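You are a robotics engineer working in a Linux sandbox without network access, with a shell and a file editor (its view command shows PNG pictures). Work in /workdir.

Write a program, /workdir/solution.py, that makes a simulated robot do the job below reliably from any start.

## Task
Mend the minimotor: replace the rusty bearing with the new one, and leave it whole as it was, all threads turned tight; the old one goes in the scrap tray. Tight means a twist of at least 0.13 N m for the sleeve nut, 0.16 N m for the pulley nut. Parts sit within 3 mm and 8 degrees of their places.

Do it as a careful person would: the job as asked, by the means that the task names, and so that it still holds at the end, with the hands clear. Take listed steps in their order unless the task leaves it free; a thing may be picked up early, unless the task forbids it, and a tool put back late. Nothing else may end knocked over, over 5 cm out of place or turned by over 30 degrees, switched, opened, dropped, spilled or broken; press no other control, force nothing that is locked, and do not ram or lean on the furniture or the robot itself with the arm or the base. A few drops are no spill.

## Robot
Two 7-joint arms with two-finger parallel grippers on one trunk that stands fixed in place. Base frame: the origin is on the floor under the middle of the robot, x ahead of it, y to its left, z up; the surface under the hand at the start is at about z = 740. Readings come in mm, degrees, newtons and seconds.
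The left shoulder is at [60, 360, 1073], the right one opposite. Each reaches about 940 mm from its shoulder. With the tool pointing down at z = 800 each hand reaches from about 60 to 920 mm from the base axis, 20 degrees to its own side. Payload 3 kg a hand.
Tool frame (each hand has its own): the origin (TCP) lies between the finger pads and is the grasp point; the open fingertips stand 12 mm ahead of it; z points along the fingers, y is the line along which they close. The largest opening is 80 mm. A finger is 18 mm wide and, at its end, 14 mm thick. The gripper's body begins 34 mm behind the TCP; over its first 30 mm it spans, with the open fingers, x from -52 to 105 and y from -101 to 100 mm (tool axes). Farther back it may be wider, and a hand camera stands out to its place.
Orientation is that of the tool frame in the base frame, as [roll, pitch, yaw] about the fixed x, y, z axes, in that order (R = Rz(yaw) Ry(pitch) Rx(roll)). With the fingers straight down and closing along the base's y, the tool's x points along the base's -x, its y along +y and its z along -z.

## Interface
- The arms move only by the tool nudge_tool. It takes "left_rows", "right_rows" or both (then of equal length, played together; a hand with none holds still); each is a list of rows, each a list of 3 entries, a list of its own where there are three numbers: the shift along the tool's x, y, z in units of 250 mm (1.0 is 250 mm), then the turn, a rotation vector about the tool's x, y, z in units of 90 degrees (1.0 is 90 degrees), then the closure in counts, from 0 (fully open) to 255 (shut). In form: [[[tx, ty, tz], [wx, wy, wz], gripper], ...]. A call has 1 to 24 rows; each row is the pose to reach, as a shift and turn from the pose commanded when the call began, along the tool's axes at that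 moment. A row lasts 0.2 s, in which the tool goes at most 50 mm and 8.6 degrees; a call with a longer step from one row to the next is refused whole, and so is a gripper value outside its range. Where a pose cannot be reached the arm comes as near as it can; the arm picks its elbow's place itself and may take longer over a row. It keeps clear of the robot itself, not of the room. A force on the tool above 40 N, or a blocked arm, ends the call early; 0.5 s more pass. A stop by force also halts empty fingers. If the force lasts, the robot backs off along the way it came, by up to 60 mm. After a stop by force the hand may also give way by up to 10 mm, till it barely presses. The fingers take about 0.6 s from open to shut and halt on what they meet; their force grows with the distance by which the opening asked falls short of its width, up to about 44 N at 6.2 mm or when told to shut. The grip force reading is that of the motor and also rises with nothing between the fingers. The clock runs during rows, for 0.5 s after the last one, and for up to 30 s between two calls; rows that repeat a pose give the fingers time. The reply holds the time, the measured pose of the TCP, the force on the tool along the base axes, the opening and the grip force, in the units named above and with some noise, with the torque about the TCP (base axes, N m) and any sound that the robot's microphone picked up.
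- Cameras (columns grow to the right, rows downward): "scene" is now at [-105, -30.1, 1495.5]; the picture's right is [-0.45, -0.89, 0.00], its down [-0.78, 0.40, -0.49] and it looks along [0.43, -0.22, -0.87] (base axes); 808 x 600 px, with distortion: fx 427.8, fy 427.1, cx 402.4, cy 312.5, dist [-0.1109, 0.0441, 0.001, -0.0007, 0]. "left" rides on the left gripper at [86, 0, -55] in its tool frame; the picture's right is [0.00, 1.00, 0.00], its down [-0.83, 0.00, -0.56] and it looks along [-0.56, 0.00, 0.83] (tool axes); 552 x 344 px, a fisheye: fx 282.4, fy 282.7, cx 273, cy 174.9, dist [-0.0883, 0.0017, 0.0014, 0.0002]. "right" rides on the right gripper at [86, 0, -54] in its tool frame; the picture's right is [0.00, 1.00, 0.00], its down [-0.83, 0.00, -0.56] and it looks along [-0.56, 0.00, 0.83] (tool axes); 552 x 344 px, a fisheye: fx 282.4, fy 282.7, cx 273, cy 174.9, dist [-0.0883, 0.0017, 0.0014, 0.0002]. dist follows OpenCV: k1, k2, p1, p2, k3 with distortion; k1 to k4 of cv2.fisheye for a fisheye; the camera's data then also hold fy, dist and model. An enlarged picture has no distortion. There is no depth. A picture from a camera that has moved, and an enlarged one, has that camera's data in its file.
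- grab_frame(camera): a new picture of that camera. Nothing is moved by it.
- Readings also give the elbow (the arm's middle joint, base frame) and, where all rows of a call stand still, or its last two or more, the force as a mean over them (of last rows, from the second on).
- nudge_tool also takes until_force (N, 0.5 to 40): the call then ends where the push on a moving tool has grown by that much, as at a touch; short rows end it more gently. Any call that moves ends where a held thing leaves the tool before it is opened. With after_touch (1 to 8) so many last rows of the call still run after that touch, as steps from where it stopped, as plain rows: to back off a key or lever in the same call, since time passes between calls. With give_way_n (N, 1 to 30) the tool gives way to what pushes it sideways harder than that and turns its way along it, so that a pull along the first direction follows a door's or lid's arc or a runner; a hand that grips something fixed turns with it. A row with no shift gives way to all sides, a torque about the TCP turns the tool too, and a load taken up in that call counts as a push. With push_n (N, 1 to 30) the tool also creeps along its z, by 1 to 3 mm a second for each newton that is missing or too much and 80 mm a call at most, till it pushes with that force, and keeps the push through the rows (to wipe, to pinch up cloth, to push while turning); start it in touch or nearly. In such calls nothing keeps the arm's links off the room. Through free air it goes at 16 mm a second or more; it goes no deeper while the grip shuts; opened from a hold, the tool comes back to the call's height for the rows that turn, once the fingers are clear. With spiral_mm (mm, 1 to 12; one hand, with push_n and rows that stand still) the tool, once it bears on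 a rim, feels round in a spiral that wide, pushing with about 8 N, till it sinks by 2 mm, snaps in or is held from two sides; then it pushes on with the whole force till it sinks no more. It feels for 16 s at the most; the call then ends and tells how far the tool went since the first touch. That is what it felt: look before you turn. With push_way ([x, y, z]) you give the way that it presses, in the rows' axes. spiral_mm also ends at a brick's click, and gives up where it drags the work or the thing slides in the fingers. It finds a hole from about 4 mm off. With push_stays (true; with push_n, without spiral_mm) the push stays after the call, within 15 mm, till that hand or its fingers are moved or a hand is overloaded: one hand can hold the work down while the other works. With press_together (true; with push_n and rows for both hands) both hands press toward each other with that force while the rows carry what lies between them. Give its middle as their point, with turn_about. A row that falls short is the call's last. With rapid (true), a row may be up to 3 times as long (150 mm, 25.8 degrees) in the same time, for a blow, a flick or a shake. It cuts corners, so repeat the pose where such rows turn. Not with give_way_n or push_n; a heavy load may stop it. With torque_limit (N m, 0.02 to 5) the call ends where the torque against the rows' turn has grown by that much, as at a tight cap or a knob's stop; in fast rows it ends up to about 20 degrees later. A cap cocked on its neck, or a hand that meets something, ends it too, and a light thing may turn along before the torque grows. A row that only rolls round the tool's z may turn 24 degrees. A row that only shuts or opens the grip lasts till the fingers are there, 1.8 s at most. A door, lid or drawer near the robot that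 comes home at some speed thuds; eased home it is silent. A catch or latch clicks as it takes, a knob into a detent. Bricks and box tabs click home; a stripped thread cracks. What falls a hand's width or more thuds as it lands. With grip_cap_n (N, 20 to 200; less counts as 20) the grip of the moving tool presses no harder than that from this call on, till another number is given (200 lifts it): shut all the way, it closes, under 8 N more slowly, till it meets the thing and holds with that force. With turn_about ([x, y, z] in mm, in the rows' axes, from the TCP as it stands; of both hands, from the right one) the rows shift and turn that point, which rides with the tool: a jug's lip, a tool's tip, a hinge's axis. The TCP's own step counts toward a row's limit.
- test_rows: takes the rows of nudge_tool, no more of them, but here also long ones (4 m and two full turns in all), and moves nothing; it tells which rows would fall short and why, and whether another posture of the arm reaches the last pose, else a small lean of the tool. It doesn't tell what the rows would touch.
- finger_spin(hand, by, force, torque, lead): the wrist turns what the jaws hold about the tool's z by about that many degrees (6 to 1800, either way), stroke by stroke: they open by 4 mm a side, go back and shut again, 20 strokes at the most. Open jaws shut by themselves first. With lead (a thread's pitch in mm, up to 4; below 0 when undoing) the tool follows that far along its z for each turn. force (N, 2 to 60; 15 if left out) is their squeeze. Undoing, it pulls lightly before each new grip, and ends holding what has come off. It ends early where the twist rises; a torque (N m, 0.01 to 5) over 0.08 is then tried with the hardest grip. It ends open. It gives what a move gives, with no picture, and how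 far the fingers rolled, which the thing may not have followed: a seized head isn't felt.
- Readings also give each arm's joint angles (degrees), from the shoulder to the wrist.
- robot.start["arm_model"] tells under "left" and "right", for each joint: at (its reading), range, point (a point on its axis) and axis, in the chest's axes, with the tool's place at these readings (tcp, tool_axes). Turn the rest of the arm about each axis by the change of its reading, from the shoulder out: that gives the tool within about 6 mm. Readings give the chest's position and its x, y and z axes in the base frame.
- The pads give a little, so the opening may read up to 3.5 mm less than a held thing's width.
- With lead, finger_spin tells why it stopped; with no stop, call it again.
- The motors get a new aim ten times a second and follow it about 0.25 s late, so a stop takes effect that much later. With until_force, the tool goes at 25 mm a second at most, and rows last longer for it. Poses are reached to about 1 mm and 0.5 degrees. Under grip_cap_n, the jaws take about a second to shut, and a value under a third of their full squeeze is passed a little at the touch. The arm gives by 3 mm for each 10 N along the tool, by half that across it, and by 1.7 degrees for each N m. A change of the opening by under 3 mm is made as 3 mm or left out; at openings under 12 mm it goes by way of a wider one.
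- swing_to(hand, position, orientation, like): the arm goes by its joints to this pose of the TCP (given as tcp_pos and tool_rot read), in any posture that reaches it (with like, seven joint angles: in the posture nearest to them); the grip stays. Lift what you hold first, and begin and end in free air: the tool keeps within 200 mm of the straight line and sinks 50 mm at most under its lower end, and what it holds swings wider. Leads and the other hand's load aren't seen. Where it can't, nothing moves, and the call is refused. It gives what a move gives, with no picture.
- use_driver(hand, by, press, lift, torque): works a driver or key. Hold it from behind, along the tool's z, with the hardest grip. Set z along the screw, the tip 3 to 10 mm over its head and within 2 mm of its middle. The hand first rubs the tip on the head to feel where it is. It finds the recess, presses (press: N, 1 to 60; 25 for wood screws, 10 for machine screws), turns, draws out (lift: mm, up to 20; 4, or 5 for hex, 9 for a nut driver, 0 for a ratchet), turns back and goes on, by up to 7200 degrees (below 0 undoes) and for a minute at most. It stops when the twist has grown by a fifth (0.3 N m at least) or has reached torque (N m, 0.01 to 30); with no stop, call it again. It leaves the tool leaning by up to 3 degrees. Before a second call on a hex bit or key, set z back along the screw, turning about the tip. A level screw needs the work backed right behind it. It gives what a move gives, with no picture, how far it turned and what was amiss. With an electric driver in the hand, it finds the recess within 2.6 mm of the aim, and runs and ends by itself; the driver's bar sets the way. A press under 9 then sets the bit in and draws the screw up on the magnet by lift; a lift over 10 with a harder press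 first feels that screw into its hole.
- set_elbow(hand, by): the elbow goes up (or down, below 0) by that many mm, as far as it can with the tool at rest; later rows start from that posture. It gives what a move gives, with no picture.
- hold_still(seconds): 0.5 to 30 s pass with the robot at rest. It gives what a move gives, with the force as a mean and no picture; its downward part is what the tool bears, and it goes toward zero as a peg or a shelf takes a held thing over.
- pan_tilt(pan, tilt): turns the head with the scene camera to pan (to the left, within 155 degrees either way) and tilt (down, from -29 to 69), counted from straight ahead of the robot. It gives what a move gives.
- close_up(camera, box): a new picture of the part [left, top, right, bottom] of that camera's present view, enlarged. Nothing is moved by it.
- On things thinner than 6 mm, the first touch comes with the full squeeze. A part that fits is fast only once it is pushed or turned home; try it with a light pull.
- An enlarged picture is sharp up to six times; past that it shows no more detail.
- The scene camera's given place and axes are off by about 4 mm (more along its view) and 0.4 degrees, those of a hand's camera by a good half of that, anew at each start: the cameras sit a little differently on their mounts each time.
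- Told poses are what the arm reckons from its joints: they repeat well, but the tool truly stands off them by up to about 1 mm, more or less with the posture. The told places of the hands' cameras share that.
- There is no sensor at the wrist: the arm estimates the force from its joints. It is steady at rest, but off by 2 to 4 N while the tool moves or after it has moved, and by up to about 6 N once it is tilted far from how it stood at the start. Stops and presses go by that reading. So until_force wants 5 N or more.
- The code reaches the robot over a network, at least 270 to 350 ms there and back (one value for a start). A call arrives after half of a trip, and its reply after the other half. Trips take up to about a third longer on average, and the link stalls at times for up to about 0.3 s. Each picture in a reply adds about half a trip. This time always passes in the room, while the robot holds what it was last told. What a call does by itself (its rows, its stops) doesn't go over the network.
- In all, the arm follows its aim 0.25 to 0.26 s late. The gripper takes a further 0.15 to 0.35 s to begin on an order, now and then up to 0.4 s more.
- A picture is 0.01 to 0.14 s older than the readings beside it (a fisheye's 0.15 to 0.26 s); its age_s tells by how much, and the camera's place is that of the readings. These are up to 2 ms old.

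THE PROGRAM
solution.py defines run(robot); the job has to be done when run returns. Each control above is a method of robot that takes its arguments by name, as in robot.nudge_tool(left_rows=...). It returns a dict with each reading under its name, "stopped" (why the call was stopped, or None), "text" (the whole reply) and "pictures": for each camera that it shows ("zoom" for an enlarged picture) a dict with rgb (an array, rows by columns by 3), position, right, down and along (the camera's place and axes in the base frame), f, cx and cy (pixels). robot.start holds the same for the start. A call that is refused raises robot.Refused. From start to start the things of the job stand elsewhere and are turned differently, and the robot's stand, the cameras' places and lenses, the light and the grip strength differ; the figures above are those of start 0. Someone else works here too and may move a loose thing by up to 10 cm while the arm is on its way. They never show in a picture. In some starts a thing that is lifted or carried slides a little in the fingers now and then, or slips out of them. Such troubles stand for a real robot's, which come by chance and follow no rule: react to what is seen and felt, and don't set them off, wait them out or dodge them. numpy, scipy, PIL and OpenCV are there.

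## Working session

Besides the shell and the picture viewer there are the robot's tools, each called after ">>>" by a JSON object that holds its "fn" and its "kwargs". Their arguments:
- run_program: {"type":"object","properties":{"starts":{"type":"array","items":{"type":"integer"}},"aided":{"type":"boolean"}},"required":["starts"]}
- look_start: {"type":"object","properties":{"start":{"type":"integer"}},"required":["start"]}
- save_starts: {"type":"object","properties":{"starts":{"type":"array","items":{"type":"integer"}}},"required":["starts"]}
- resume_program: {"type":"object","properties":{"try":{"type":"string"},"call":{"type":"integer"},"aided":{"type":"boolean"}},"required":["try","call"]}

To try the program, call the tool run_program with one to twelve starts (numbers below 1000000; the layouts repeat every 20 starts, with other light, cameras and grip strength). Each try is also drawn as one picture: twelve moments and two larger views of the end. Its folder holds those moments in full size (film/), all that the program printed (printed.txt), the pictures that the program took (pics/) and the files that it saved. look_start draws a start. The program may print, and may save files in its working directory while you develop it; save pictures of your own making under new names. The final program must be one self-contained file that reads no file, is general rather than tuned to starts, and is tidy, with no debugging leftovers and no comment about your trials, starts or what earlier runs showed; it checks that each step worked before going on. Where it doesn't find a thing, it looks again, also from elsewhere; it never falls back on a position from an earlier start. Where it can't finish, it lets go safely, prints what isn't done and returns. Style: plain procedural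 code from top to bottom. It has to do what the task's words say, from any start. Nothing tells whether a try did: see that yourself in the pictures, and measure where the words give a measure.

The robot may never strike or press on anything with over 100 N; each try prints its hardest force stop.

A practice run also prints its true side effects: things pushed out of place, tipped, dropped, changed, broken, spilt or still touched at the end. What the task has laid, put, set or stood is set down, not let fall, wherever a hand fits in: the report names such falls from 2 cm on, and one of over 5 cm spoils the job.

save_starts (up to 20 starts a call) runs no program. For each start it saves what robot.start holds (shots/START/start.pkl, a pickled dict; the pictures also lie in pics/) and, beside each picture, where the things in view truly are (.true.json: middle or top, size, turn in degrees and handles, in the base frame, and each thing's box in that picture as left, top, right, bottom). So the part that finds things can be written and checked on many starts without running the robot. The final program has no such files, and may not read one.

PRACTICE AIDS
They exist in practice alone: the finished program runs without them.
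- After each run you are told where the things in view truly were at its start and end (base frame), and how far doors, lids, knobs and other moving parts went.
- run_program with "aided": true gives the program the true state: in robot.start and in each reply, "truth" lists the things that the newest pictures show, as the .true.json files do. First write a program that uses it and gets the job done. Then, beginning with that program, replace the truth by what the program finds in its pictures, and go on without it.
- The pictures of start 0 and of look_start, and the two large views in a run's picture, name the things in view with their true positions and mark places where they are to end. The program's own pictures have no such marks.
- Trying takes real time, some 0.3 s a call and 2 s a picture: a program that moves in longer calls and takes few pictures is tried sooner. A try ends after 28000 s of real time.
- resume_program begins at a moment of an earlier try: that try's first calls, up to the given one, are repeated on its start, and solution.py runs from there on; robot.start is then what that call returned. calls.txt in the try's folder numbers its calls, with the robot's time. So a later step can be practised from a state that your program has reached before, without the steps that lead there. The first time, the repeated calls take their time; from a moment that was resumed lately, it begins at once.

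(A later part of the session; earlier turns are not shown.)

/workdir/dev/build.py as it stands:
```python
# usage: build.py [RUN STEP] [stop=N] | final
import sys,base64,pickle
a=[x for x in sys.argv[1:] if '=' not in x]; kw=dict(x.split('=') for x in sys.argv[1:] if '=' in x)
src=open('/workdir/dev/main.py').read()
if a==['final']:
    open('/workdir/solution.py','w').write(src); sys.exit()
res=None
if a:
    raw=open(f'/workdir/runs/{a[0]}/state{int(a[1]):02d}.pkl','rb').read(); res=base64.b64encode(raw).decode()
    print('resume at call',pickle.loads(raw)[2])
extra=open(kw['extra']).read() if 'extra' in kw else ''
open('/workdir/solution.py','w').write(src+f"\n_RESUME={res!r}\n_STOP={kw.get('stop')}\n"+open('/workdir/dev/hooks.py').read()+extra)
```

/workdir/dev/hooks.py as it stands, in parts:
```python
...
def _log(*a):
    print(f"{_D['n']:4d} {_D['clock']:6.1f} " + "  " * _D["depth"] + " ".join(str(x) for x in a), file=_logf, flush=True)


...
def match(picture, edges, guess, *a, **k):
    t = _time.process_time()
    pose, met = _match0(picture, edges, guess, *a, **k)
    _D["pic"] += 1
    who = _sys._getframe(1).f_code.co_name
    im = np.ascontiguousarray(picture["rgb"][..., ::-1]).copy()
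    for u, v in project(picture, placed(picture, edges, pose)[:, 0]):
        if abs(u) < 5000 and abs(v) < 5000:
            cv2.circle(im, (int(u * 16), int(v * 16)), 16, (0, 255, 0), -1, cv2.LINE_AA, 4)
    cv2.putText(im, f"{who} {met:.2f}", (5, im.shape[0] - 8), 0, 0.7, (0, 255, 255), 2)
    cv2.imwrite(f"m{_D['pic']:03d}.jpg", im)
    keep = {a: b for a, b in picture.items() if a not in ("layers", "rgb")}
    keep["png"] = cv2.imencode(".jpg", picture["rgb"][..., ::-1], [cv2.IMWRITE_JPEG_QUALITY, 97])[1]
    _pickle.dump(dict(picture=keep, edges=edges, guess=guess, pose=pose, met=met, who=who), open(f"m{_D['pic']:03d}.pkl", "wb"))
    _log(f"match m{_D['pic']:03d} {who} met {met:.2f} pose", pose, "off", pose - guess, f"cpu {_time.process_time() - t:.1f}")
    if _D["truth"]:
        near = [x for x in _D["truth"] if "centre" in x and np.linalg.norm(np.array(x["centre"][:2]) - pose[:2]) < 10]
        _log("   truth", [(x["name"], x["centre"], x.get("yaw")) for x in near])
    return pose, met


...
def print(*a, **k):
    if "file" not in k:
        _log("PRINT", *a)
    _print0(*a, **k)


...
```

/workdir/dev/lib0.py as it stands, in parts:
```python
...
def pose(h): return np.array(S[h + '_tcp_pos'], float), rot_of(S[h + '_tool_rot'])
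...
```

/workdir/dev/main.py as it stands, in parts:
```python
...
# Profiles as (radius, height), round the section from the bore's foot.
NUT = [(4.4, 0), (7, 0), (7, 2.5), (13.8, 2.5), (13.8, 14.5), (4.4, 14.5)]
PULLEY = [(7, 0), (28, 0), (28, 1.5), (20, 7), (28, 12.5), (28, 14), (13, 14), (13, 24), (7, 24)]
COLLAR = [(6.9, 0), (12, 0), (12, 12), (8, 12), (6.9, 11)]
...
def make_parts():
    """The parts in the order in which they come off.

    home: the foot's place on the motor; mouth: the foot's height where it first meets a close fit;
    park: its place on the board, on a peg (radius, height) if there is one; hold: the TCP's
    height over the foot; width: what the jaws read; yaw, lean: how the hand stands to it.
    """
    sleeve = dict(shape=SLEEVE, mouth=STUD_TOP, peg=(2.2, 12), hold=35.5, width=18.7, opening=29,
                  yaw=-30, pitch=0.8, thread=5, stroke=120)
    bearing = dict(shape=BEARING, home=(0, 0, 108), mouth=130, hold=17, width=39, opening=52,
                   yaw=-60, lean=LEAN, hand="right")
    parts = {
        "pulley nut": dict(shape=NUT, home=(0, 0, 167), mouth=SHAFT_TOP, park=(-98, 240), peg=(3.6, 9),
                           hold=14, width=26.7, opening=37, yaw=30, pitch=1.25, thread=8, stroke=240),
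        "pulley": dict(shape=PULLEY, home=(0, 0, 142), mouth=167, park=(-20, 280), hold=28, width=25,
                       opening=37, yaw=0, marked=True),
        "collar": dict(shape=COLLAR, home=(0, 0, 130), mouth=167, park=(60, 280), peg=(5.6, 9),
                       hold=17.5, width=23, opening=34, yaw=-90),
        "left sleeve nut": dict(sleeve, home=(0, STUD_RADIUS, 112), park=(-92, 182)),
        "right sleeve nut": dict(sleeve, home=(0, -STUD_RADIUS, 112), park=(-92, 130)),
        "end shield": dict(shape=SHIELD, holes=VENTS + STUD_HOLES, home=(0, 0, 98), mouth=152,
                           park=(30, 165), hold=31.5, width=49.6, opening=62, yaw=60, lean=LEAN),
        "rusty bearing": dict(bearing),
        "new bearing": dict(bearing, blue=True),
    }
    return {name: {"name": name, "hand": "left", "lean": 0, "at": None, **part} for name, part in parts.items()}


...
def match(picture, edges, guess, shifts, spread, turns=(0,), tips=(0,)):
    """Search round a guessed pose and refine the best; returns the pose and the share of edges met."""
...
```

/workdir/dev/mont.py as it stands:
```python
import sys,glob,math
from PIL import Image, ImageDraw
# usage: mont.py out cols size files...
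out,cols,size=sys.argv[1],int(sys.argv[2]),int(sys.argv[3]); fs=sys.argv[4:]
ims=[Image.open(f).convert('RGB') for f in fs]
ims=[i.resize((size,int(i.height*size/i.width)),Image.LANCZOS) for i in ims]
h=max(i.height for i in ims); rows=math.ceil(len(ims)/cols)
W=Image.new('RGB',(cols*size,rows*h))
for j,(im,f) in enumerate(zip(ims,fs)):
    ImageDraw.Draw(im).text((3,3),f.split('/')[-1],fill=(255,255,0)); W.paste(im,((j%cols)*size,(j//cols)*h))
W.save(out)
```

>>> {"fn": "run_program", "kwargs": {"starts": [0,7], "aided": true}}

```text
start 0: the program ran to its end; ended at 281 s after 156 calls; force stops 0; side effects: none; picture: runs/021_start0/film.png
truly, at the start (base frame, mm): end shield middle [455.0, -5.0, 871.0], turned -90.0 degrees; drive pulley middle [455.0, -5.0, 911.0], turned -90.0 degrees; new bearing middle [338.0, -190.0, 763.0], turned 171.0 degrees; sleeve nut middle [455.0, 40.0, 885.0], turned -90.0 degrees; sleeve nut middle [455.0, -50.0, 885.0], turned -90.0 degrees; pulley nut middle [455.0, -5.0, 931.0], turned -90.0 degrees; rebuild scrap top [450.0, -260.0, 761.0], turned -90.0 degrees; minimotor leaflet middle [742.0, -201.0, 873.0], turned -96.0 degrees; minimotor body middle [467.0, -5.0, 846.0], turned -90.0 degrees; scrap tray middle [450.0, -260.0, 768.0], turned -90.0 degrees; bearing kit board middle [445.0, -5.0, 763.0], turned -90.0 degrees
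truly, at the end (base frame, mm): end shield middle [455.0, -5.0, 871.0], turned -90.0 degrees; shaft collar middle [455.0, -5.0, 893.0], turned -90.0 degrees; drive pulley middle [455.0, -5.0, 911.0], turned -90.0 degrees; new bearing middle [338.0, -190.0, 763.0], turned 171.0 degrees; sleeve nut middle [455.0, 40.0, 885.0], turned -90.0 degrees; sleeve nut middle [455.0, -50.0, 885.0], turned -90.0 degrees; pulley nut middle [356.0, 235.0, 764.0], turned 138.0 degrees; rebuild scrap top [450.0, -260.0, 761.0], turned -90.0 degrees; scrap tray middle [450.0, -260.0, 768.0], turned -90.0 degrees; crumpled work shirt middle [679.0, 482.0, 786.0], its own corners (two of the hem, then the upper outer ends) [[636.0, 383.0, 742.0], [655.0, 415.0, 741.0], [719.0, 385.0, 771.0], [705.0, 386.0, 744.0]], the middle of its top edge [700.0, 540.0, 819.0], 13% lying open; shop towel middle [696.0, -533.0, 756.0], its own corners [[722.0, -554.0, 741.0], [756.0, -466.0, 772.0], [716.0, -425.0, 741.0], [597.0, -639.0, 741.0]], 27% lying open
the pulley nut doesn't stand where it was put; trying again
the fingers missed the pulley; trying again
the fingers missed the pulley; trying again
the fingers missed the pulley; trying again
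the fingers missed the pulley; trying again
Stopped: the pulley isn't to be found. Not done: take off the pulley, take off the collar, take off the left sleeve nut, take off the right sleeve nut, take off the end shield, look at the rusty bearing, scrap the rusty bearing, press on the new bearing, look at the new bearing, put back the end shield, put back the right sleeve nut, put back the left sleeve nut, put back the collar, put back the pulley, put back the pulley nut.
calls 156 clock 280.9

start 7: the program ran to its end; ended at 247 s after 119 calls; force stops 0; side effects: none; picture: runs/021_start7/film.png
truly, at the start (base frame, mm): end shield middle [455.0, 145.0, 871.0], turned -90.0 degrees; drive pulley middle [455.0, 145.0, 911.0], turned -90.0 degrees; new bearing middle [430.0, -5.0, 763.0], turned 45.0 degrees; sleeve nut middle [455.0, 190.0, 885.0], turned -90.0 degrees; sleeve nut middle [455.0, 100.0, 885.0], turned -90.0 degrees; pulley nut middle [455.0, 145.0, 931.0], turned -90.0 degrees; rebuild scrap top [450.0, -110.0, 761.0], turned -90.0 degrees; minimotor leaflet middle [743.0, 28.0, 873.0], turned -97.0 degrees; minimotor body middle [467.0, 145.0, 846.0], turned -90.0 degrees; scrap tray middle [450.0, -110.0, 768.0], turned -90.0 degrees; bearing kit board middle [445.0, 145.0, 763.0], turned -90.0 degrees
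truly, at the end (base frame, mm): end shield middle [455.0, 145.0, 871.0], turned -90.0 degrees; shaft collar middle [455.0, 145.0, 893.0], turned -90.0 degrees; drive pulley middle [455.0, 146.0, 911.0], turned -90.0 degrees; new bearing middle [430.0, -5.0, 763.0], turned 45.0 degrees; sleeve nut middle [455.0, 190.0, 885.0], turned -90.0 degrees; sleeve nut middle [455.0, 100.0, 885.0], turned -90.0 degrees; pulley nut middle [356.0, 385.0, 764.0], turned 153.0 degrees; rebuild scrap top [450.0, -110.0, 761.0], turned -90.0 degrees; crumpled work shirt middle [679.0, 632.0, 786.0], its own corners (two of the hem, then the upper outer ends) [[636.0, 533.0, 742.0], [655.0, 565.0, 741.0], [719.0, 535.0, 771.0], [705.0, 536.0, 744.0]], the middle of its top edge [700.0, 690.0, 819.0], 13% lying open; minimotor body middle [467.0, 145.0, 846.0], turned -90.0 degrees
the fingers missed the pulley; trying again
the fingers missed the pulley; trying again
the fingers missed the pulley; trying again
the fingers missed the pulley; trying again
the fingers missed the pulley; trying again
the fingers missed the pulley; trying again
Stopped: the pulley got away again and again. Not done: take off the pulley, take off the collar, take off the left sleeve nut, take off the right sleeve nut, take off the end shield, look at the rusty bearing, scrap the rusty bearing, press on the new bearing, look at the new bearing, put back the end shield, put back the right sleeve nut, put back the left sleeve nut, put back the collar, put back the pulley, put back the pulley nut.
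calls 119 clock 246.6
```

```bash
cd /workdir; cut -c1-260 runs/021_start0/log.txt | head -190
```

```text
   0    0.0 ===== 0 find the motor
   1    2.5 . r 9r  [419.8, -470.0, 1106.9] [180.0, 0.1, -180.0] F [1.6, 1.7, -0.3] M [-0.19, 0.1, 0.01] w 80.0 g 0.1 j7 -12.0  
   2    5.5 . l 11r  [420.2, 470.0, 1107.1] [-180.0, 0.0, 180.0] F [0.7, -0.9, 1.9] M [0.14, 0.0, -0.03] w 80.0 g 0.1 j7 -7.7  
   2    5.5 > survey
   4    7.2   oblong ([442.5  -16.25 757.     0.     0.  ],)
   4    7.2   > find_tray [442.5  -16.25 757.     0.     0.  ] 500
   4    7.2     oblong ([ 455.5  -265.75  772.4   -90.      0.  ],)
   4    7.2   < find_tray [ 455.5  -265.75  757.    -90.      0.  ]
   4    7.2 < survey ([452.5  -16.25 757.     0.     0.  ],[ 455.5  -265.75  757.    -90.      0.  ])
   4    7.2 > calibrate right [452.5  -16.25 757.     0.     0.  ]
   5   12.8   . r 15r  [451.9, -15.9, 1046.9] [180.0, 0.1, -158.9] F [1.5, 2.2, -1.0] M [-0.11, 0.08, 0.07] w 80.0 g 0.1 j7 19.1  
   6   12.8   match m001 calibrate met 0.67 pose [454.2   -5.32 757.91   0.07  -0.  ] off [ 1.7  10.93  0.91  0.07 -0.  ] cpu 0.9
   6   12.8      truth [('end shield', [455.0, -5.0, 871.0], -90.0), ('drive pulley', [455.0, -5.0, 911.0], -90.0), ('pulley nut', [455.0, -5.0, 931.0], -90.0), ('bearing kit board', [445.0, -5.0, 763.0], -90.0)]
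   7   16.9   . r 10r  [454.7, -5.2, 987.3] [-179.7, 0.0, 137.1] F [0.7, 0.7, -1.0] M [-0.1, 0.03, 0.06] w 80.0 g 0.1 j7 86.2  
   8   16.9   match m002 calibrate met 0.71 pose [453.87  -4.08 758.21   0.12  -0.  ] off [-0.34  1.24  1.21  0.04 -0.  ] cpu 0.1
   8   16.9      truth [('end shield', [455.0, -5.0, 871.0], -90.0), ('drive pulley', [455.0, -5.0, 911.0], -90.0), ('pulley nut', [455.0, -5.0, 931.0], -90.0), ('bearing kit board', [445.0, -5.0, 763.0], -90.0)]
   9   20.3   . r 10r  [454.4, -5.5, 987.1] [179.7, 0.0, -158.1] F [0.9, 0.8, 0.3] M [-0.13, 0.03, 0.15] w 80.0 g 0.0 j7 21.1  
  10   20.3   match m003 calibrate met 0.73 pose [454.    -5.26 758.24   0.11  -0.  ] off [-0.2   0.06  1.24  0.04 -0.  ] cpu 0.1
  10   20.3      truth [('end shield', [455.0, -5.0, 871.0], -90.0), ('drive pulley', [455.0, -5.0, 911.0], -90.0), ('pulley nut', [455.0, -5.0, 931.0], -90.0), ('bearing kit board', [445.0, -5.0, 763.0], -90.0)]
  11   23.8   . r 10r  [454.2, -5.2, 987.0] [-180.0, -0.2, -93.1] F [0.5, 0.5, 0.2] M [-0.02, 0.05, 0.18] w 80.0 g 0.2 j7 -43.2  
  12   23.8   match m004 calibrate met 0.70 pose [455.11  -5.61 757.96   0.09  -0.  ] off [ 0.9  -0.29  0.96  0.02 -0.  ] cpu 0.1
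  12   23.8      truth [('end shield', [455.0, -5.0, 871.0], -90.0), ('drive pulley', [455.0, -5.0, 911.0], -90.0), ('pulley nut', [455.0, -5.0, 931.0], -90.0)]
  13   27.2   . r 10r  [454.4, -5.4, 987.2] [-179.8, 0.0, -27.9] F [-0.3, 2.2, 0.6] M [-0.21, -0.02, 0.06] w 80.0 g 0.0 j7 -108.7  
  14   27.2   match m005 calibrate met 0.75 pose [456.31  -4.78 758.2    0.18  -0.  ] off [ 2.11  0.54  1.2   0.1  -0.  ] cpu 0.1
  14   27.2      truth [('end shield', [455.0, -5.0, 871.0], -90.0), ('drive pulley', [455.0, -5.0, 911.0], -90.0), ('pulley nut', [455.0, -5.0, 931.0], -90.0)]
  15   30.6   . r 10r  [454.3, -5.2, 987.2] [180.0, 0.1, 36.9] F [0.8, 1.3, -0.2] M [-0.29, 0.04, 0.05] w 80.0 g 0.2 j7 -173.1  
  16   30.6   match m006 calibrate met 0.78 pose [455.76  -3.61 758.36   0.06  -0.  ] off [ 1.55  1.71  1.36 -0.02 -0.  ] cpu 0.1
  16   30.6      truth [('end shield', [455.0, -5.0, 871.0], -90.0), ('drive pulley', [455.0, -5.0, 911.0], -90.0), ('pulley nut', [455.0, -5.0, 931.0], -90.0)]
  17   34.2   . r 11r  [410.7, -60.9, 996.2] [-179.9, -0.1, -38.0] F [2.3, 1.6, 1.1] M [-0.21, 0.2, 0.13] w 80.0 g 0.2 j7 -106.9  
  18   34.2   match m007 calibrate met 0.71 pose [456.12  -4.66 758.2    0.2    0.  ] off [1.92 0.66 1.2  0.12 0.  ] cpu 0.1
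  18   34.2      truth [('end shield', [455.0, -5.0, 871.0], -90.0), ('drive pulley', [455.0, -5.0, 911.0], -90.0), ('pulley nut', [455.0, -5.0, 931.0], -90.0)]
  19   37.0   . r 7r  [523.0, 9.0, 996.1] [-179.9, -0.2, -78.3] F [0.6, 0.8, 0.9] M [-0.04, -0.02, 0.05] w 80.0 g 0.0 j7 -57.1  
  20   37.0   match m008 calibrate met 0.73 pose [455.44  -6.21 757.95   0.22  -0.  ] off [ 1.24 -0.89  0.95  0.15 -0.  ] cpu 0.1
  20   37.0      truth [('end shield', [455.0, -5.0, 871.0], -90.0), ('drive pulley', [455.0, -5.0, 911.0], -90.0), ('pulley nut', [455.0, -5.0, 931.0], -90.0)]
  21   39.2   . r 4r  [454.0, -5.2, 1047.4] [179.9, 0.0, -78.1] F [0.5, 3.1, -0.8] M [-0.38, 0.04, 0.18] w 80.0 g 0.2 j7 -60.7  
  22   39.2   match m009 calibrate met 0.74 pose [455.83  -5.48 758.19   0.14  -0.  ] off [ 1.63 -0.17  1.19  0.06 -0.  ] cpu 0.1
  22   39.2      truth [('end shield', [455.0, -5.0, 871.0], -90.0), ('drive pulley', [455.0, -5.0, 911.0], -90.0), ('pulley nut', [455.0, -5.0, 931.0], -90.0)]
  23   43.8 . r 15r  [421.3, -470.4, 1106.7] [179.9, 0.1, -180.0] F [1.0, 1.4, 0.4] M [-0.25, 0.08, 0.07] w 80.0 g 0.1 j7 -22.0  
  23   43.8 > calibrate left [455.01  -4.58 757.    -0.2   -0.  ]
  24   47.6   . l 15r  [455.0, -5.4, 1046.4] [179.9, -0.1, 157.2] F [1.3, -0.2, 2.2] M [0.02, 0.08, 0.06] w 80.0 g 0.0 j7 20.0  
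  25   47.6   match m010 calibrate met 0.65 pose [455.2   -5.21 750.56  -0.06  -0.  ] off [ 0.19 -0.64 -6.44  0.14  0.  ] cpu 0.8
  25   47.6      truth [('end shield', [455.0, -5.0, 871.0], -90.0), ('drive pulley', [455.0, -5.0, 911.0], -90.0), ('pulley nut', [455.0, -5.0, 931.0], -90.0)]
  26   51.7   . l 10r  [455.3, -5.3, 987.6] [-179.9, -0.1, -137.7] F [0.7, 0.3, 2.5] M [-0.01, -0.07, 0.11] w 80.0 g 0.1 j7 85.8  
  27   51.7   match m011 calibrate met 0.74 pose [455.46  -3.44 750.9   -0.04   0.  ] off [ 0.25  1.77 -6.1   0.02  0.  ] cpu 0.1
  27   51.7      truth [('end shield', [455.0, -5.0, 871.0], -90.0), ('drive pulley', [455.0, -5.0, 911.0], -90.0), ('pulley nut', [455.0, -5.0, 931.0], -90.0)]
  28   55.2   . l 10r  [455.4, -5.5, 987.3] [-179.8, 0.2, 157.0] F [1.3, 0.2, 1.9] M [-0.11, 0.04, -0.03] w 80.0 g 0.0 j7 20.7  
  29   55.2   match m012 calibrate met 0.71 pose [455.66  -5.67 750.68  -0.07   0.  ] off [ 0.46 -0.45 -6.32 -0.01  0.  ] cpu 0.1
  29   55.2      truth [('end shield', [455.0, -5.0, 871.0], -90.0), ('drive pulley', [455.0, -5.0, 911.0], -90.0), ('pulley nut', [455.0, -5.0, 931.0], -90.0)]
  30   58.5   . l 10r  [455.5, -5.0, 987.5] [180.0, -0.2, 92.4] F [2.7, -0.6, 2.4] M [0.01, 0.25, 0.02] w 80.0 g 0.0 j7 -43.5  
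  31   58.5   match m013 calibrate met 0.74 pose [453.39  -7.18 750.34  -0.04   0.  ] off [-1.82 -1.96 -6.66  0.02  0.  ] cpu 0.1
  31   58.5      truth [('end shield', [455.0, -5.0, 871.0], -90.0), ('drive pulley', [455.0, -5.0, 911.0], -90.0), ('pulley nut', [455.0, -5.0, 931.0], -90.0), ('bearing kit board', [445.0, -5.0, 763.0], -90.0)]
  32   61.9   . l 10r  [455.3, -5.3, 987.1] [-179.9, -0.1, 27.3] F [0.7, -0.4, 2.9] M [0.08, 0.03, 0.06] w 80.0 g 0.1 j7 -108.2  
  33   61.9   match m014 calibrate met 0.74 pose [451.22  -5.94 750.62   0.07   0.  ] off [-3.98 -0.72 -6.38  0.13  0.  ] cpu 0.1
  33   61.9      truth [('end shield', [455.0, -5.0, 871.0], -90.0), ('drive pulley', [455.0, -5.0, 911.0], -90.0), ('pulley nut', [455.0, -5.0, 931.0], -90.0), ('bearing kit board', [445.0, -5.0, 763.0], -90.0)]
  34   65.2   . l 10r  [454.6, -5.4, 987.1] [180.0, -0.1, -37.7] F [1.0, -0.8, 1.4] M [0.13, 0.12, -0.02] w 80.0 g 0.1 j7 -173.1  
  35   65.2   match m015 calibrate met 0.76 pose [452.01  -3.12 750.78  -0.05   0.  ] off [-3.19  2.09 -6.22  0.01  0.  ] cpu 0.1
  35   65.2      truth [('end shield', [455.0, -5.0, 871.0], -90.0), ('drive pulley', [455.0, -5.0, 911.0], -90.0), ('pulley nut', [455.0, -5.0, 931.0], -90.0), ('bearing kit board', [445.0, -5.0, 763.0], -90.0)]
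  36   68.9   . l 11r  [497.7, -60.6, 996.8] [-180.0, -0.2, 37.3] F [1.1, -0.7, 1.7] M [0.04, 0.03, 0.01] w 80.0 g 0.0 j7 -95.4  
  37   68.9   match m016 calibrate met 0.73 pose [451.6   -5.76 751.    -0.01   0.  ] off [-3.6  -0.54 -6.    0.04  0.  ] cpu 0.1
  37   68.9      truth [('end shield', [455.0, -5.0, 871.0], -90.0), ('drive pulley', [455.0, -5.0, 911.0], -90.0), ('pulley nut', [455.0, -5.0, 931.0], -90.0), ('bearing kit board', [445.0, -5.0, 763.0], -90.0)]
  38   71.5   . l 6r  [386.7, 10.1, 996.8] [179.9, 0.3, 77.4] F [2.3, 0.0, 2.0] M [-0.14, 0.19, 0.0] w 80.0 g 0.1 j7 -57.6  
  39   71.5   match m017 calibrate met 0.68 pose [452.74  -6.95 750.41  -0.14   0.  ] off [-2.46 -1.74 -6.59 -0.08  0.  ] cpu 0.1
  39   71.5      truth [('end shield', [455.0, -5.0, 871.0], -90.0), ('drive pulley', [455.0, -5.0, 911.0], -90.0), ('pulley nut', [455.0, -5.0, 931.0], -90.0), ('bearing kit board', [445.0, -5.0, 763.0], -90.0)]
  40   73.7   . l 4r  [455.2, -4.7, 1046.6] [180.0, 0.2, 77.3] F [1.0, -0.9, 1.0] M [0.05, 0.14, -0.06] w 80.0 g 0.0 j7 -60.2  
  41   73.7   match m018 calibrate met 0.78 pose [452.56  -6.8  750.73  -0.03   0.  ] off [-2.64 -1.58 -6.27  0.02  0.  ] cpu 0.1
  41   73.7      truth [('end shield', [455.0, -5.0, 871.0], -90.0), ('drive pulley', [455.0, -5.0, 911.0], -90.0), ('pulley nut', [455.0, -5.0, 931.0], -90.0), ('bearing kit board', [445.0, -5.0, 763.0], -90.0)]
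  41   73.7 lens [-0.03  1.11 -6.57 -0.16  0.09  0.06] [ 0.33  0.66  1.85  0.12 -0.01  0.29] motor [453.51  -4.67 756.94  -0.11   0.  ] [455.01  -4.58 757.02  -0.2   -0.  ]
  41   73.7 ===== 1 take off the pulley nut
  41   73.7 > handle pulley nut
  41   73.7   > take pulley nut
  41   73.7     > go_over pulley nut
  42   76.0       . l 1r  [455.0, -4.6, 1046.8] [-180.0, -0.1, 77.3] F [2.2, -1.1, 3.4] M [0.11, 0.27, -0.02] w 36.7 g 0.0 j7 -60.0  
  43   80.4       . l 18r  [453.3, -4.8, 987.0] [179.7, 0.0, -150.3] F [1.2, 0.7, 2.4] M [-0.15, 0.09, 0.0] w 36.7 g 0.1 j7 73.6  
  44   81.7       . l 2r  [453.7, -4.9, 973.0] [-179.9, -0.2, -150.4] F [0.9, -1.4, 1.3] M [0.02, 0.02, 0.03] w 36.7 g 0.1 j7 73.4  
  44   81.7       > sight left pulley nut [453.51  -4.67 923.94  -0.11   0.  ]
  45   81.7         match m019 sight met 0.56 pose [453.51  -4.71 923.87  -0.11   0.  ] off [-0.   -0.05 -0.07 -0.    0.  ] cpu 0.1
  45   81.7            truth [('end shield', [455.0, -5.0, 871.0], -90.0), ('drive pulley', [455.0, -5.0, 911.0], -90.0), ('pulley nut', [455.0, -5.0, 931.0], -90.0), ('bearing kit board', [445.0, -5.0, 763.0], -90.0)]
  45   81.7       < sight [453.51  -4.71 923.87  -0.11   0.  ]
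  45   81.7     < go_over [453.51  -4.71 937.94  29.89   0.  ]
  46   83.7     . l 3r  [453.9, -4.9, 958.5] [-179.9, -0.2, -149.8] F [1.4, -0.2, 3.5] M [0.07, 0.09, 0.01] w 36.7 g 0.2 j7 74.2  
  47   86.0     . l 7r {'until_force': 8} [453.4, -4.4, 937.6] [-179.9, 0.1, -150.2] F [0.9, -0.6, 4.1] M [0.1, 0.04, 0.06] w 36.7 g 0.0 j7 74.6  
  47   86.0     > unscrew pulley nut
  48   88.8       . l 10r  [453.2, -4.8, 937.5] [-179.9, -0.3, -30.6] F [0.2, -0.8, 1.2] M [-0.01, -0.05, 0.07] w 36.7 g 0.0 j7 -161.3  
  49   94.4       . l 22r  [453.2, -4.4, 938.4] [-179.8, -0.2, -30.4] F [0.3, -0.5, 2.5] M [0.08, 0.05, -0.05] w 37.2 g 0.0 j7 -161.1  
  50  100.3       . l 22r  [453.4, -4.6, 938.8] [-179.8, -0.3, -30.4] F [1.3, -0.1, 1.9] M [-0.04, 0.03, -0.09] w 37.2 g 0.0 j7 -161.0  
  51  105.9       . l 22r  [453.2, -5.0, 940.1] [179.8, 0.1, -30.8] F [2.4, -2.2, 3.1] M [0.2, 0.29, -0.02] w 37.2 g 0.1 j7 -162.8  
  52  111.6       . l 22r  [453.4, -5.2, 941.1] [-180.0, 0.1, -30.9] F [1.6, 0.6, 1.3] M [-0.1, 0.05, 0.03] w 37.1 g 0.0 j7 -162.4  
  53  117.5       . l 22r  [452.8, -4.7, 941.5] [-179.8, -0.3, -30.7] F [0.9, -0.2, 1.2] M [-0.08, -0.05, -0.04] w 37.1 g 0.0 j7 -161.8  
  54  123.3       . l 22r  [453.3, -5.0, 942.7] [-180.0, 0.1, -30.5] F [0.9, -1.2, 2.9] M [0.12, 0.05, 0.07] w 37.0 g 0.2 j7 -161.9  
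  55  129.7       . l 22r  [453.6, -4.1, 943.3] [-180.0, -0.3, -30.6] F [0.9, -0.9, 1.0] M [0.09, -0.03, 0.03] w 37.0 g 0.0 j7 -162.0  
  56  135.7       . l 22r  [453.5, -4.7, 944.0] [179.9, 0.1, -30.3] F [1.6, -0.5, 2.5] M [0.04, 0.01, -0.03] w 37.1 g 0.1 j7 -161.9  
  57  141.7       . l 22r  [453.9, -4.8, 944.8] [-180.0, -0.1, -30.5] F [1.2, 0.1, 2.2] M [-0.12, 0.04, 0.06] w 37.0 g 0.1 j7 -162.7  
  58  147.6       . l 22r  [452.8, -4.9, 945.1] [-179.8, -0.2, -30.8] F [-0.2, 0.3, 2.9] M [0.0, -0.08, -0.04] w 37.0 g 0.2 j7 -162.5  
  59  150.5       . l 10r  [453.6, -4.6, 945.9] [179.8, 0.4, -149.7] F [0.8, -0.2, 0.8] M [-0.03, 0.05, -0.07] w 37.0 g 0.0 j7 75.5  
  60  151.7       . l 2r  [453.4, -4.9, 945.8] [-180.0, -0.1, -150.2] F [0.7, 1.6, 2.0] M [-0.22, -0.01, -0.03] w 37.0 g 0.0 j7 74.4  
  61  153.0       . l 1r  [453.5, -5.0, 945.8] [-180.0, -0.1, -150.2] F [0.9, 0.1, 2.6] M [-0.11, -0.04, -0.12] w 27.0 g 43.9 j7 74.4  
  62  155.0       . l 6r {'until_force': 6} [453.4, -4.6, 953.2] [-180.0, -0.1, -150.2] F [0.4, -0.2, 0.0] M [-0.04, 0.12, -0.01] w 27.0 g 44.5 j7 74.2  
  63  156.3     . l 2r {'until_force': 15} [453.6, -4.5, 954.9] [-180.0, -0.1, -150.2] F [1.6, 0.3, -1.4] M [-0.1, 0.12, -0.09] w 27.0 g 43.9 j7 74.2  
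  63  156.3   > park pulley nut
  63  156.3     > put pulley nut [355.99 235.52 756.94  -0.11   0.  ] 765.94 29.81
  64  157.5       . l 2r  [453.4, -4.3, 987.0] [179.9, -0.1, -150.2] F [0.6, 0.6, 1.1] M [-0.16, -0.09, -0.09] w 27.0 g 44.5 j7 73.4  
  65  160.2       . l 9r  [355.4, 235.8, 987.0] [179.9, -0.1, -150.2] F [2.4, -1.1, 2.7] M [0.09, 0.25, 0.11] w 27.0 g 44.3 j7 52.3  
  66  162.5       . l 7r  [356.1, 234.8, 795.3] [-180.0, -0.2, -150.2] F [1.3, 0.2, 0.4] M [-0.02, 0.01, 0.03] w 27.0 g 44.1 j7 52.7  
  66  162.5       > measure_grip left pulley nut
  67  162.5         match m020 measure_grip met 0.40 pose [360.19 237.44 777.79  -0.12  -1.7 ] off [ 4.11  2.66 -3.65  0.   -1.76] cpu 0.2
  67  162.5            truth [('pulley nut', [357.0, 236.0, 789.0], 143.0)]
  67  162.5       > sight_pin left (3.60,9) [355.99 235.52 756.94  -0.11   0.  ] 4
  68  162.5         match m021 sight_pin met 0.67 pose [355.46 235.   756.89  -0.11  -0.  ] off [-0.52 -0.53 -0.05  0.   -0.  ] cpu 0.0
  68  162.5            truth [('pulley nut', [357.0, 236.0, 789.0], 143.0)]
  68  162.5       < sight_pin [355.46 235.   756.94  -0.11  -0.  ]
  68  162.5       > seat left [355.46 235.   756.94  -0.11  -0.  ] 765.94 29.81
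  69  164.9         . l 2r  [352.2, 232.1, 787.3] [-179.7, -1.6, -150.3] F [0.0, -0.6, 1.6] M [-0.01, -0.1, 0.0] w 27.0 g 43.6 j7 48.4  
  70  166.7         . l 7r {'until_force': 6} [352.3, 232.8, 779.8] [-179.7, -1.6, -150.3] F [0.7, 1.3, 2.3] M [-0.26, -0.04, 0.03] w 27.0 g 43.9 j7 48.4 STOP stopped in row 5 (left hand): the force on the tool changed by as much as was asked; the commanded po
  71  172.7         . l 3r {'push_n': 8, 'spiral_mm': 3, 'push_way': [-0.03, 0.01, 1.0]} [355.5, 234.4, 770.4] [-179.9, -1.9, -150.2] F [0.3, -0.3, 1.5] M [0.03, -0.01, 0.05] w 26.9 g 43.8 j7 47.9 STOP stopped in row 3 (left hand): it sank and bears again, or 
  71  172.7            text: the left tool went since the first touch: [3.2, 1.8, -9.2] | stopped in row 3 (left hand): it sank and bears again, or is held from two sides; the commanded pose is now the measured one
  71  172.7       < seat 
  72  174.2     . l 1r  [355.5, 234.4, 770.3] [-179.9, -1.9, -150.1] F [0.2, -0.3, 1.9] M [0.03, 0.0, 0.06] w 37.0 g 0.0 j7 47.9  
  73  175.9     . l 4r  [355.1, 234.6, 805.2] [-179.9, -1.8, -150.1] F [-0.5, -0.2, 0.6] M [0.04, -0.15, -0.01] w 37.0 g 0.0 j7 47.2  
  73  175.9     > check_place pulley nut
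  73  175.9       > sight left pulley nut [359.15 236.76 756.94  -0.12   0.  ]
  74  175.9         match m022 sight met 0.35 pose [354.59 234.95 756.49  -0.12   0.  ] off [-4.56 -1.81 -0.45 -0.    0.  ] cpu 0.1
  74  175.9            truth [('pulley nut', [356.0, 235.0, 764.0], 142.0)]
  74  175.9       < sight [354.59 234.95 756.49  -0.12   0.  ]
  74  175.9     ! check_place Dropped the pulley nut doesn't stand where it was put
  74  175.9   ! park Dropped the pulley nut doesn't stand where it was put
  74  175.9   PRINT the pulley nut doesn't stand where it was put; trying again
  75  180.3   . l 14r  [355.0, 234.4, 987.2] [-180.0, -1.8, -150.1] F [1.1, -0.6, 2.6] M [0.03, 0.04, -0.01] w 37.0 g 0.0 j7 47.0  
  75  180.3   > take pulley nut
  75  180.3     > go_over pulley nut
  75  180.3       > clear_pose pulley nut
  76  180.3         . test every row is in reach
  76  180.3       < clear_pose [359.15 236.76 770.94  29.89   0.  ]
  77  183.0       . l 7r  [359.3, 236.3, 806.1] [180.0, 0.1, -150.2] F [0.8, -0.3, 1.8] M [0.01, 0.05, -0.03] w 37.0 g 0.0 j7 55.7  
  77  183.0       > sight left pulley nut [359.15 236.76 756.94  -0.12   0.  ]
  78  183.0         match m023 sight met 0.42 pose [354.83 235.12 756.48  -0.12   0.  ] off [-4.32 -1.64 -0.45 -0.    0.  ] cpu 0.1
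  78  183.0            truth [('pulley nut', [356.0, 235.0, 764.0], 142.0)]
  78  183.0       < sight [354.83 235.12 756.48  -0.12   0.  ]
  78  183.0     < go_over [354.83 235.12 770.94  29.89   0.  ]
  79  184.9     . l 3r  [354.4, 234.9, 790.9] [-179.9, 0.1, -150.2] F [1.3, 0.4, 3.3] M [-0.09, 0.09, -0.03] w 37.0 g 0.0 j7 60.1  
  80  186.9     . l 6r {'until_force': 8} [355.1, 235.5, 771.1] [-179.9, 0.0, -150.2] F [0.5, 1.1, 3.4] M [-0.04, 0.0, -0.02] w 37.0 g 0.1 j7 61.9  
  81  188.4     . l 1r  [355.3, 235.2, 771.1] [-179.9, 0.0, -150.2] F [1.0, 0.6, 3.1] M [-0.15, -0.09, -0.06] w 26.8 g 43.4 j7 61.9  
  82  190.3     . l 5r {'until_force': 30} [355.1, 235.3, 776.9] [-179.9, 0.0, -150.2] F [0.8, 0.2, 0.0] M [-0.1, -0.03, -0.03] w 26.8 g 43.6 j7 61.6  
  83  191.7     . l 3r {'until_force': 15} [355.5, 235.0, 784.7] [180.0, 0.0, -150.2] F [0.0, -0.2, 0.5] M [-0.07, -0.06, -0.02] w 26.8 g 44.4 j7 60.9  
  83  191.7   > park pulley nut
  83  191.7     > put pulley nut [355.99 235.52 756.94  -0.11   0.  ] 765.94 29.81
  84  193.0       . l 2r  [355.6, 236.3, 795.9] [-179.9, 0.1, -150.2] F [1.3, 0.4, 1.0] M [-0.11, 0.02, -0.06] w 26.8 g 43.7 j7 58.7  
  84  193.0       > measure_grip left pulley nut
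  85  193.0         match m024 measure_grip met 0.43 pose [356.98 237.46 780.49  -0.14  -0.71] off [ 1.36  1.15 -1.25 -0.   -0.66] cpu 0.2
  85  193.0            truth [('pulley nut', [357.0, 237.0, 789.0], 139.0)]
  85  193.0       > sight_pin left (3.60,9) [355.99 235.52 756.94  -0.11   0.  ] 4
  86  193.0         match m025 sight_pin met 0.57 pose [355.78 234.99 756.91  -0.11  -0.  ] off [-0.21 -0.54 -0.03  0.   -0.  ] cpu 0.1
  86  193.0            truth [('pulley nut', [357.0, 237.0, 789.0], 139.0)]
  86  193.0       < sight_pin [355.78 234.99 756.94  -0.11  -0.  ]
  86  193.0       > seat left [355.78 234.99 756.94  -0.11  -0.  ] 765.94 29.81
  87  195.8         . l 3r  [354.6, 233.9, 785.1] [179.6, -0.9, -150.2] F [1.5, 0.0, 3.3] M [-0.03, 0.07, 0.04] w 26.8 g 44.0 j7 59.0  
  88  198.1         . l 7r {'until_force': 6} [355.1, 233.8, 770.7] [179.8, -0.5, -150.2] F [0.6, 0.8, 2.4] M [-0.17, 0.05, 0.1] w 26.6 g 44.1 j7 60.9 STOP stopped in row 7 (left hand): the force on the tool changed by as much as was asked; the commanded pose 
  88  198.1       < seat 
  89  199.4     . l 1r  [355.1, 233.8, 770.6] [179.8, -0.5, -150.2] F [0.7, 0.7, 2.3] M [-0.17, 0.03, 0.07] w 36.6 g 0.1 j7 60.9  
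  90  201.0     . l 4r  [354.8, 234.3, 805.7] [179.8, -0.5, -150.2] F [1.9, 0.3, 0.0] M [-0.06, 0.17, -0.18] w 36.6 g 0.0 j7 55.2  
  90  201.0     > check_place pulley nut
  90  201.0       > sight left pulley nut [356.3  234.95 756.94  -0.14   0.  ]
  91  201.0         match m026 sight met 0.43 pose [354.55 234.51 756.6   -0.14   0.  ] off [-1.75 -0.44 -0.34  0.    0.  ] cpu 0.1
  91  201.0            truth [('pulley nut', [356.0, 235.0, 764.0], 138.0)]
  91  201.0       < sight [354.55 234.51 756.6   -0.14   0.  ]
  91  201.0 ===== 2 take off the pulley
  91  201.0 > handle pulley
  91  201.0   > take pulley
  91  201.0     > go_over pulley
  92  203.7       . l 7r  [355.1, 234.3, 987.1] [179.9, -0.4, -150.2] F [2.4, 0.0, 0.8] M [-0.14, 0.25, 0.03] w 36.6 g 0.0 j7 45.3  
  93  206.3       . l 9r  [453.0, -4.8, 987.4] [-180.0, 0.1, 179.9] F [0.4, 0.5, 2.2] M [-0.05, 0.04, -0.06] w 36.6 g 0.0 j7 44.5  
  94  207.6       . l 2r  [453.7, -4.9, 962.0] [-180.0, 0.1, 179.9] F [1.2, -0.1, 2.2] M [0.03, 0.08, -0.07] w 36.6 g 0.0 j7 45.7  
  94  207.6       > sight left pulley [453.51  -4.67 898.94  -0.11   0.  ]
  95  207.6         match m027 sight met 0.36 pose [453.4   -4.79 899.29  -0.11  -0.  ] off [-0.11 -0.12  0.36 -0.   -0.  ] cpu 0.1
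  95  207.6            truth [('end shield', [455.0, -5.0, 871.0], -90.0), ('drive pulley', [455.0, -5.0, 911.0], -90.0), ('bearing kit board', [445.0, -5.0, 763.0], -90.0)]
  95  207.6       < sight [453.4   -4.79 899.29   0.    -0.  ]
  95  207.6     < go_over [453.4   -4.79 926.94  -0.11   0.  ]
  96  209.5     . l 3r  [453.8, -4.9, 947.1] [-180.0, 0.1, 179.9] F [1.3, -0.4, 3.0] M [-0.07, 0.07, 0.01] w 36.6 g 0.0 j7 46.4  
  97  211.8     . l 7r {'until_force': 8} [453.1, -5.0, 927.2] [-180.0, 0.1, 179.9] F [0.3, 0.0, 2.7] M [-0.03, 0.0, 0.07] w 36.6 g 0.0 j7 47.5  
  98  213.2     . l 1r  [453.1, -5.0, 927.3] [-179.9, 0.1, 179.9] F [1.6, -0.1, 3.4] M [-0.09, 0.16, 0.05] w 27.6 g 44.2 j7 47.5  
  98  213.2   ! take Dropped the fingers missed the pulley
  98  213.2   PRINT the fingers missed the pulley; trying again
  99  214.5   . l 1r  [453.1, -5.0, 927.3] [-179.9, 0.1, 179.9] F [1.7, 0.2, 2.9] M [-0.08, 0.17, 0.03] w 37.6 g 0.0 j7 47.5  
 100  216.3   . l 5r  [453.7, -4.6, 987.1] [-179.9, 0.1, 179.9] F [-0.2, -0.6, 2.4] M [0.1, -0.07, 0.02] w 37.6 g 0.0 j7 44.5  
 100  216.3   > take pulley
 100  216.3     > go_over pulley
 101  217.5       . l 2r  [452.5, -4.6, 961.7] [179.9, -0.1, 180.0] F [1.0, -0.6, 2.6] M [-0.06, 0.04, -0.01] w 37.6 g 0.1 j7 45.7  
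 101  217.5       > sight left pulley [453.4   -4.79 898.94   0.    -0.  ]
 102  217.5         match m028 sight met 0.40 pose [453.44  -5.1  899.24  -0.    -0.  ] off [ 0.04 -0.31  0.3  -0.   -0.  ] cpu 0.1
 102  217.5            truth [('end shield', [455.0, -5.0, 871.0], -90.0), ('drive pulley', [455.0, -5.0, 911.0], -90.0), ('bearing kit board', [445.0, -5.0, 763.0], -90.0)]
 102  217.5       < sight [453.44  -5.1  899.24   0.    -0.  ]
```

```bash
cd /workdir/runs/021_start0; python3 ../../dev/mont.py ../../view/a.png 3 640 m019.jpg m020.jpg m021.jpg m022.jpg m024.jpg m027.jpg
```

```text
(no output)
```

View /workdir/view/a.png

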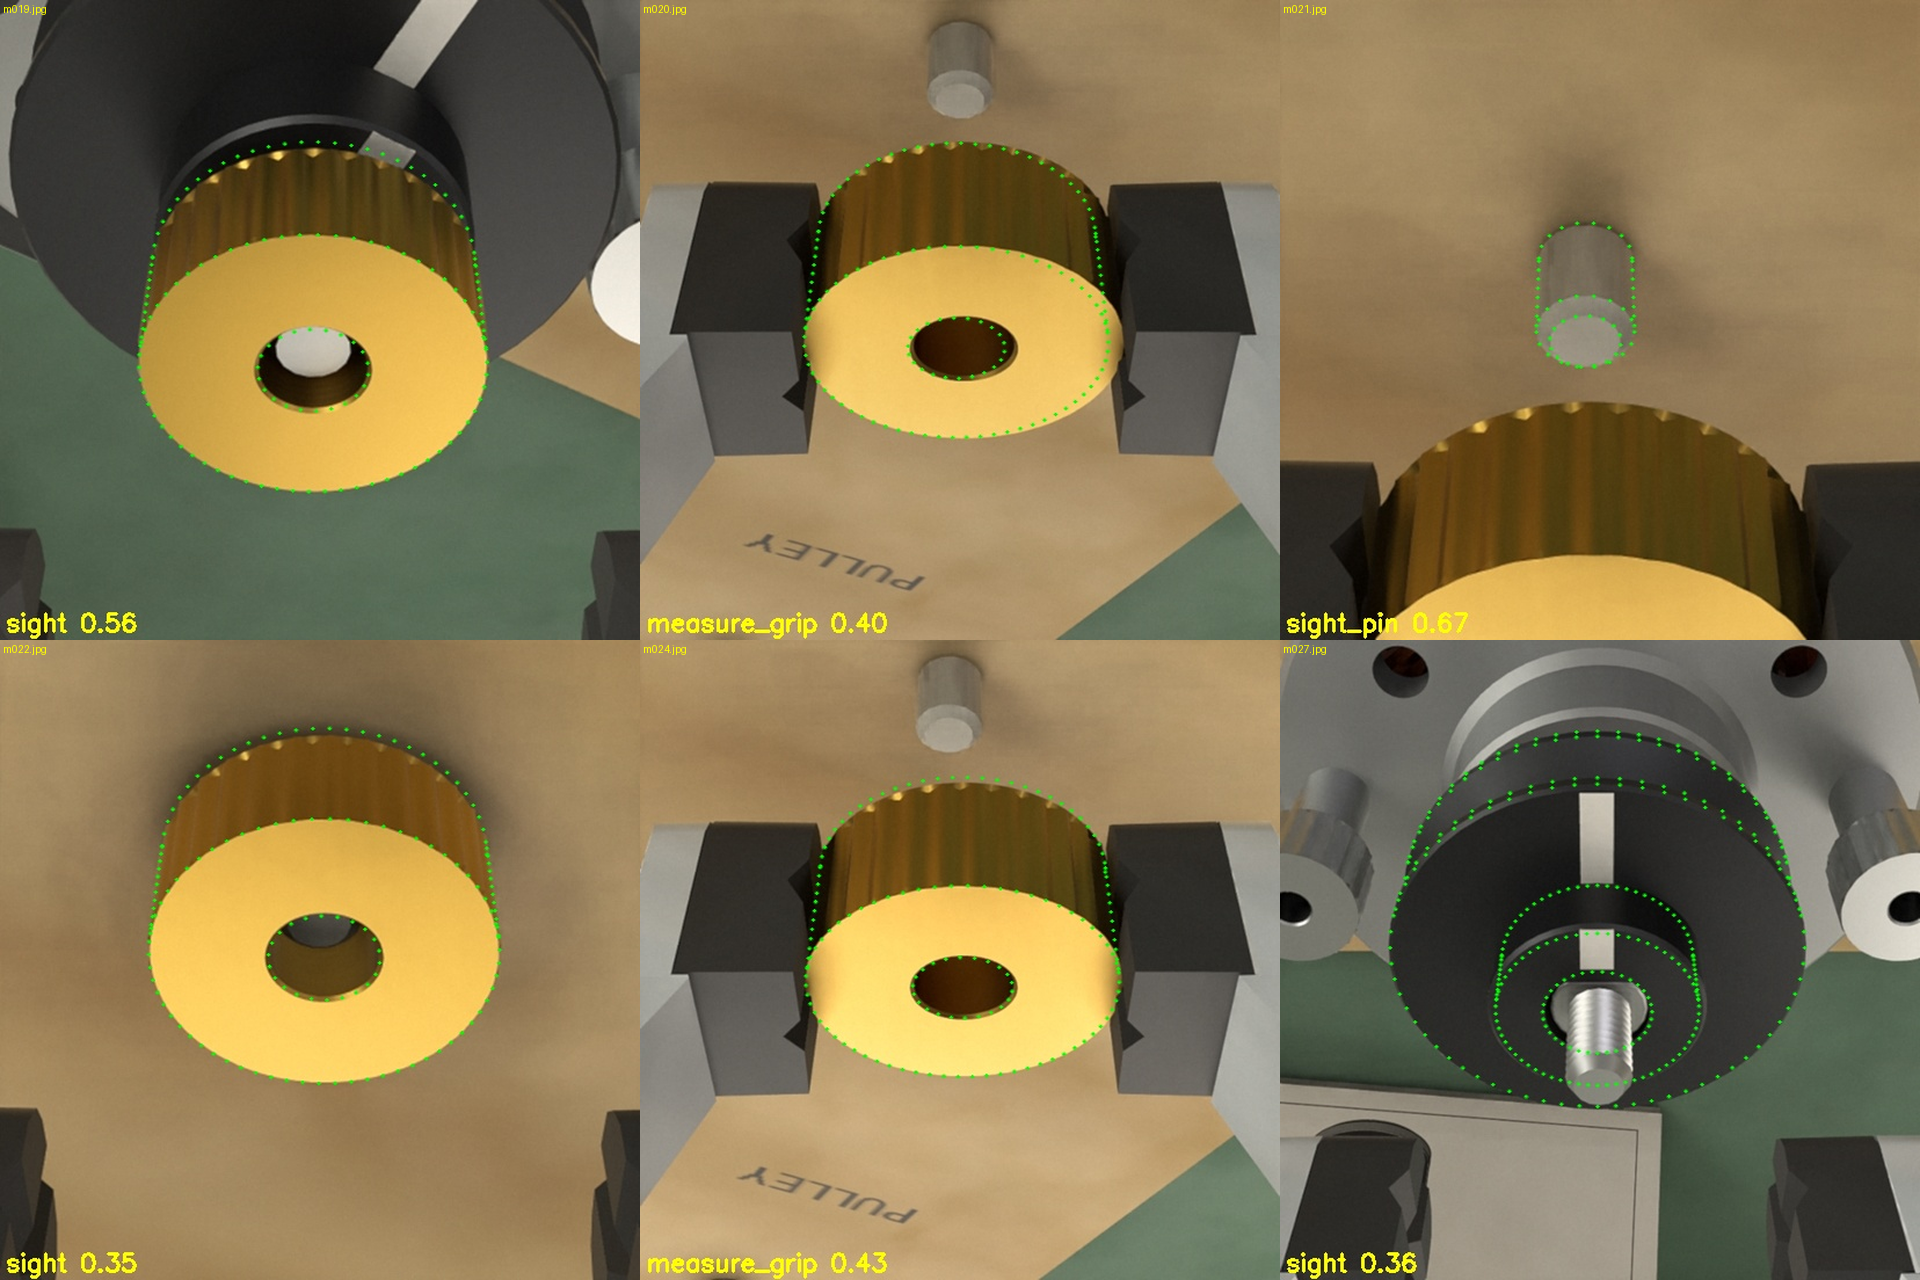

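```bash
cd /workdir; python3 - <<'E'
s=open('dev/main.py').read()
s=s.replace('hold=28, width=25,\n                       opening=37','hold=28, width=27.5,\n                       opening=38')
s=s.replace('NUT = [(4.4, 0), (7, 0), (7, 2.5), (13.8, 2.5), (13.8, 14.5), (4.4, 14.5)]','NUT = [(4.6, 0), (7, 0), (7, 3.6), (13.8, 3.6), (13.8, 14.5), (4.6, 14.5)]')
s=s.replace('(13, 14), (13, 24), (7, 24)]','(14, 14), (14, 23), (13, 24), (7, 24)]')
open('dev/main.py','w').write(s)
h=open('dev/hooks.py').read()
h=h.replace('''_log("   truth", [(x["name"], x["centre"], x.get("yaw")) for x in near])''','''_log("   truth", [(x["name"], x["centre"], x.get("yaw")) for x in near if "board" not in x["name"]])''')
open('dev/hooks.py','w').write(h)
E
cat > dev/x_trust.py <<'E'
_mg0 = measure_grip
def measure_grip(robot, hand, part):
    keep = hand["grip"].copy()
    try:
        _mg0(robot, hand, part)
    except Dropped:
        raise
    except Trouble:
        pass
    hand["grip"] = keep
_s0 = sight
def sight(robot, hand, part, guess):
    r = _s0(robot, hand, part, guess)
    if r is None and part["name"] != "new bearing":
        return guess.copy()
    return r
E
cat > dev/lg.py <<'E'
# usage: lg.py RUN [from_call [to_call]] [level]  level 0: steps/matches/stops, 1: + calls, 2: all
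import sys,re
a=sys.argv[1:]; run=a[0]; lo=int(a[1]) if len(a)>1 else 0; hi=int(a[2]) if len(a)>2 else 99999; lv=int(a[3]) if len(a)>3 else 0
for l in open(f'/workdir/runs/{run}/log.txt'):
    m=re.match(r'\s*(\d+)\s+([\d.]+) (.*)',l)
    if not m: print(l.rstrip()); continue
    n,t,s=int(m[1]),m[2],m[3].strip()
    if not lo<=n<=hi: continue
    if s.startswith('truth') and lv<2: continue
    if 'calibrate met' in s and lv<2: continue
    if s[0] in '<>' and (lv<1 or s[0]=='<' or re.match(r'> (sight|measure|seat|go_over|clear|handle|check)',s)) and lv<2: continue
    if s.startswith('. ') and lv<1 and 'STOP' not in s and 'heard' not in s: continue
    if s.startswith('. test every'): continue
    s=re.sub(r'stopped in row (\d+) \(\w+ hand\): ',r'r\1 ',s)
    s=s.replace('the force on the tool changed by as much as was asked','touch')
    s=re.sub(r'; the commanded pose.*','',s)
    if lv<2:
        s=re.sub(r" j7 [-\d.]+",'',s); s=re.sub(r"M \[[^,]*,[^,]*, ",'M [',s); s=s.replace("'until_force'",'uf').replace(', ',' ')
        s=re.sub(r', .push_way[^}]*','',s); s=re.sub(r' cpu [\d.]+','',s); s=s.replace('match ','')
    s=re.sub(r'\s+',' ',s).replace('[ ','[').replace(' ]',']')
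    print(n,t,s[:260])
E
python3 dev/build.py extra=dev/x_trust.py stop=11
```

```text
(no output)
```

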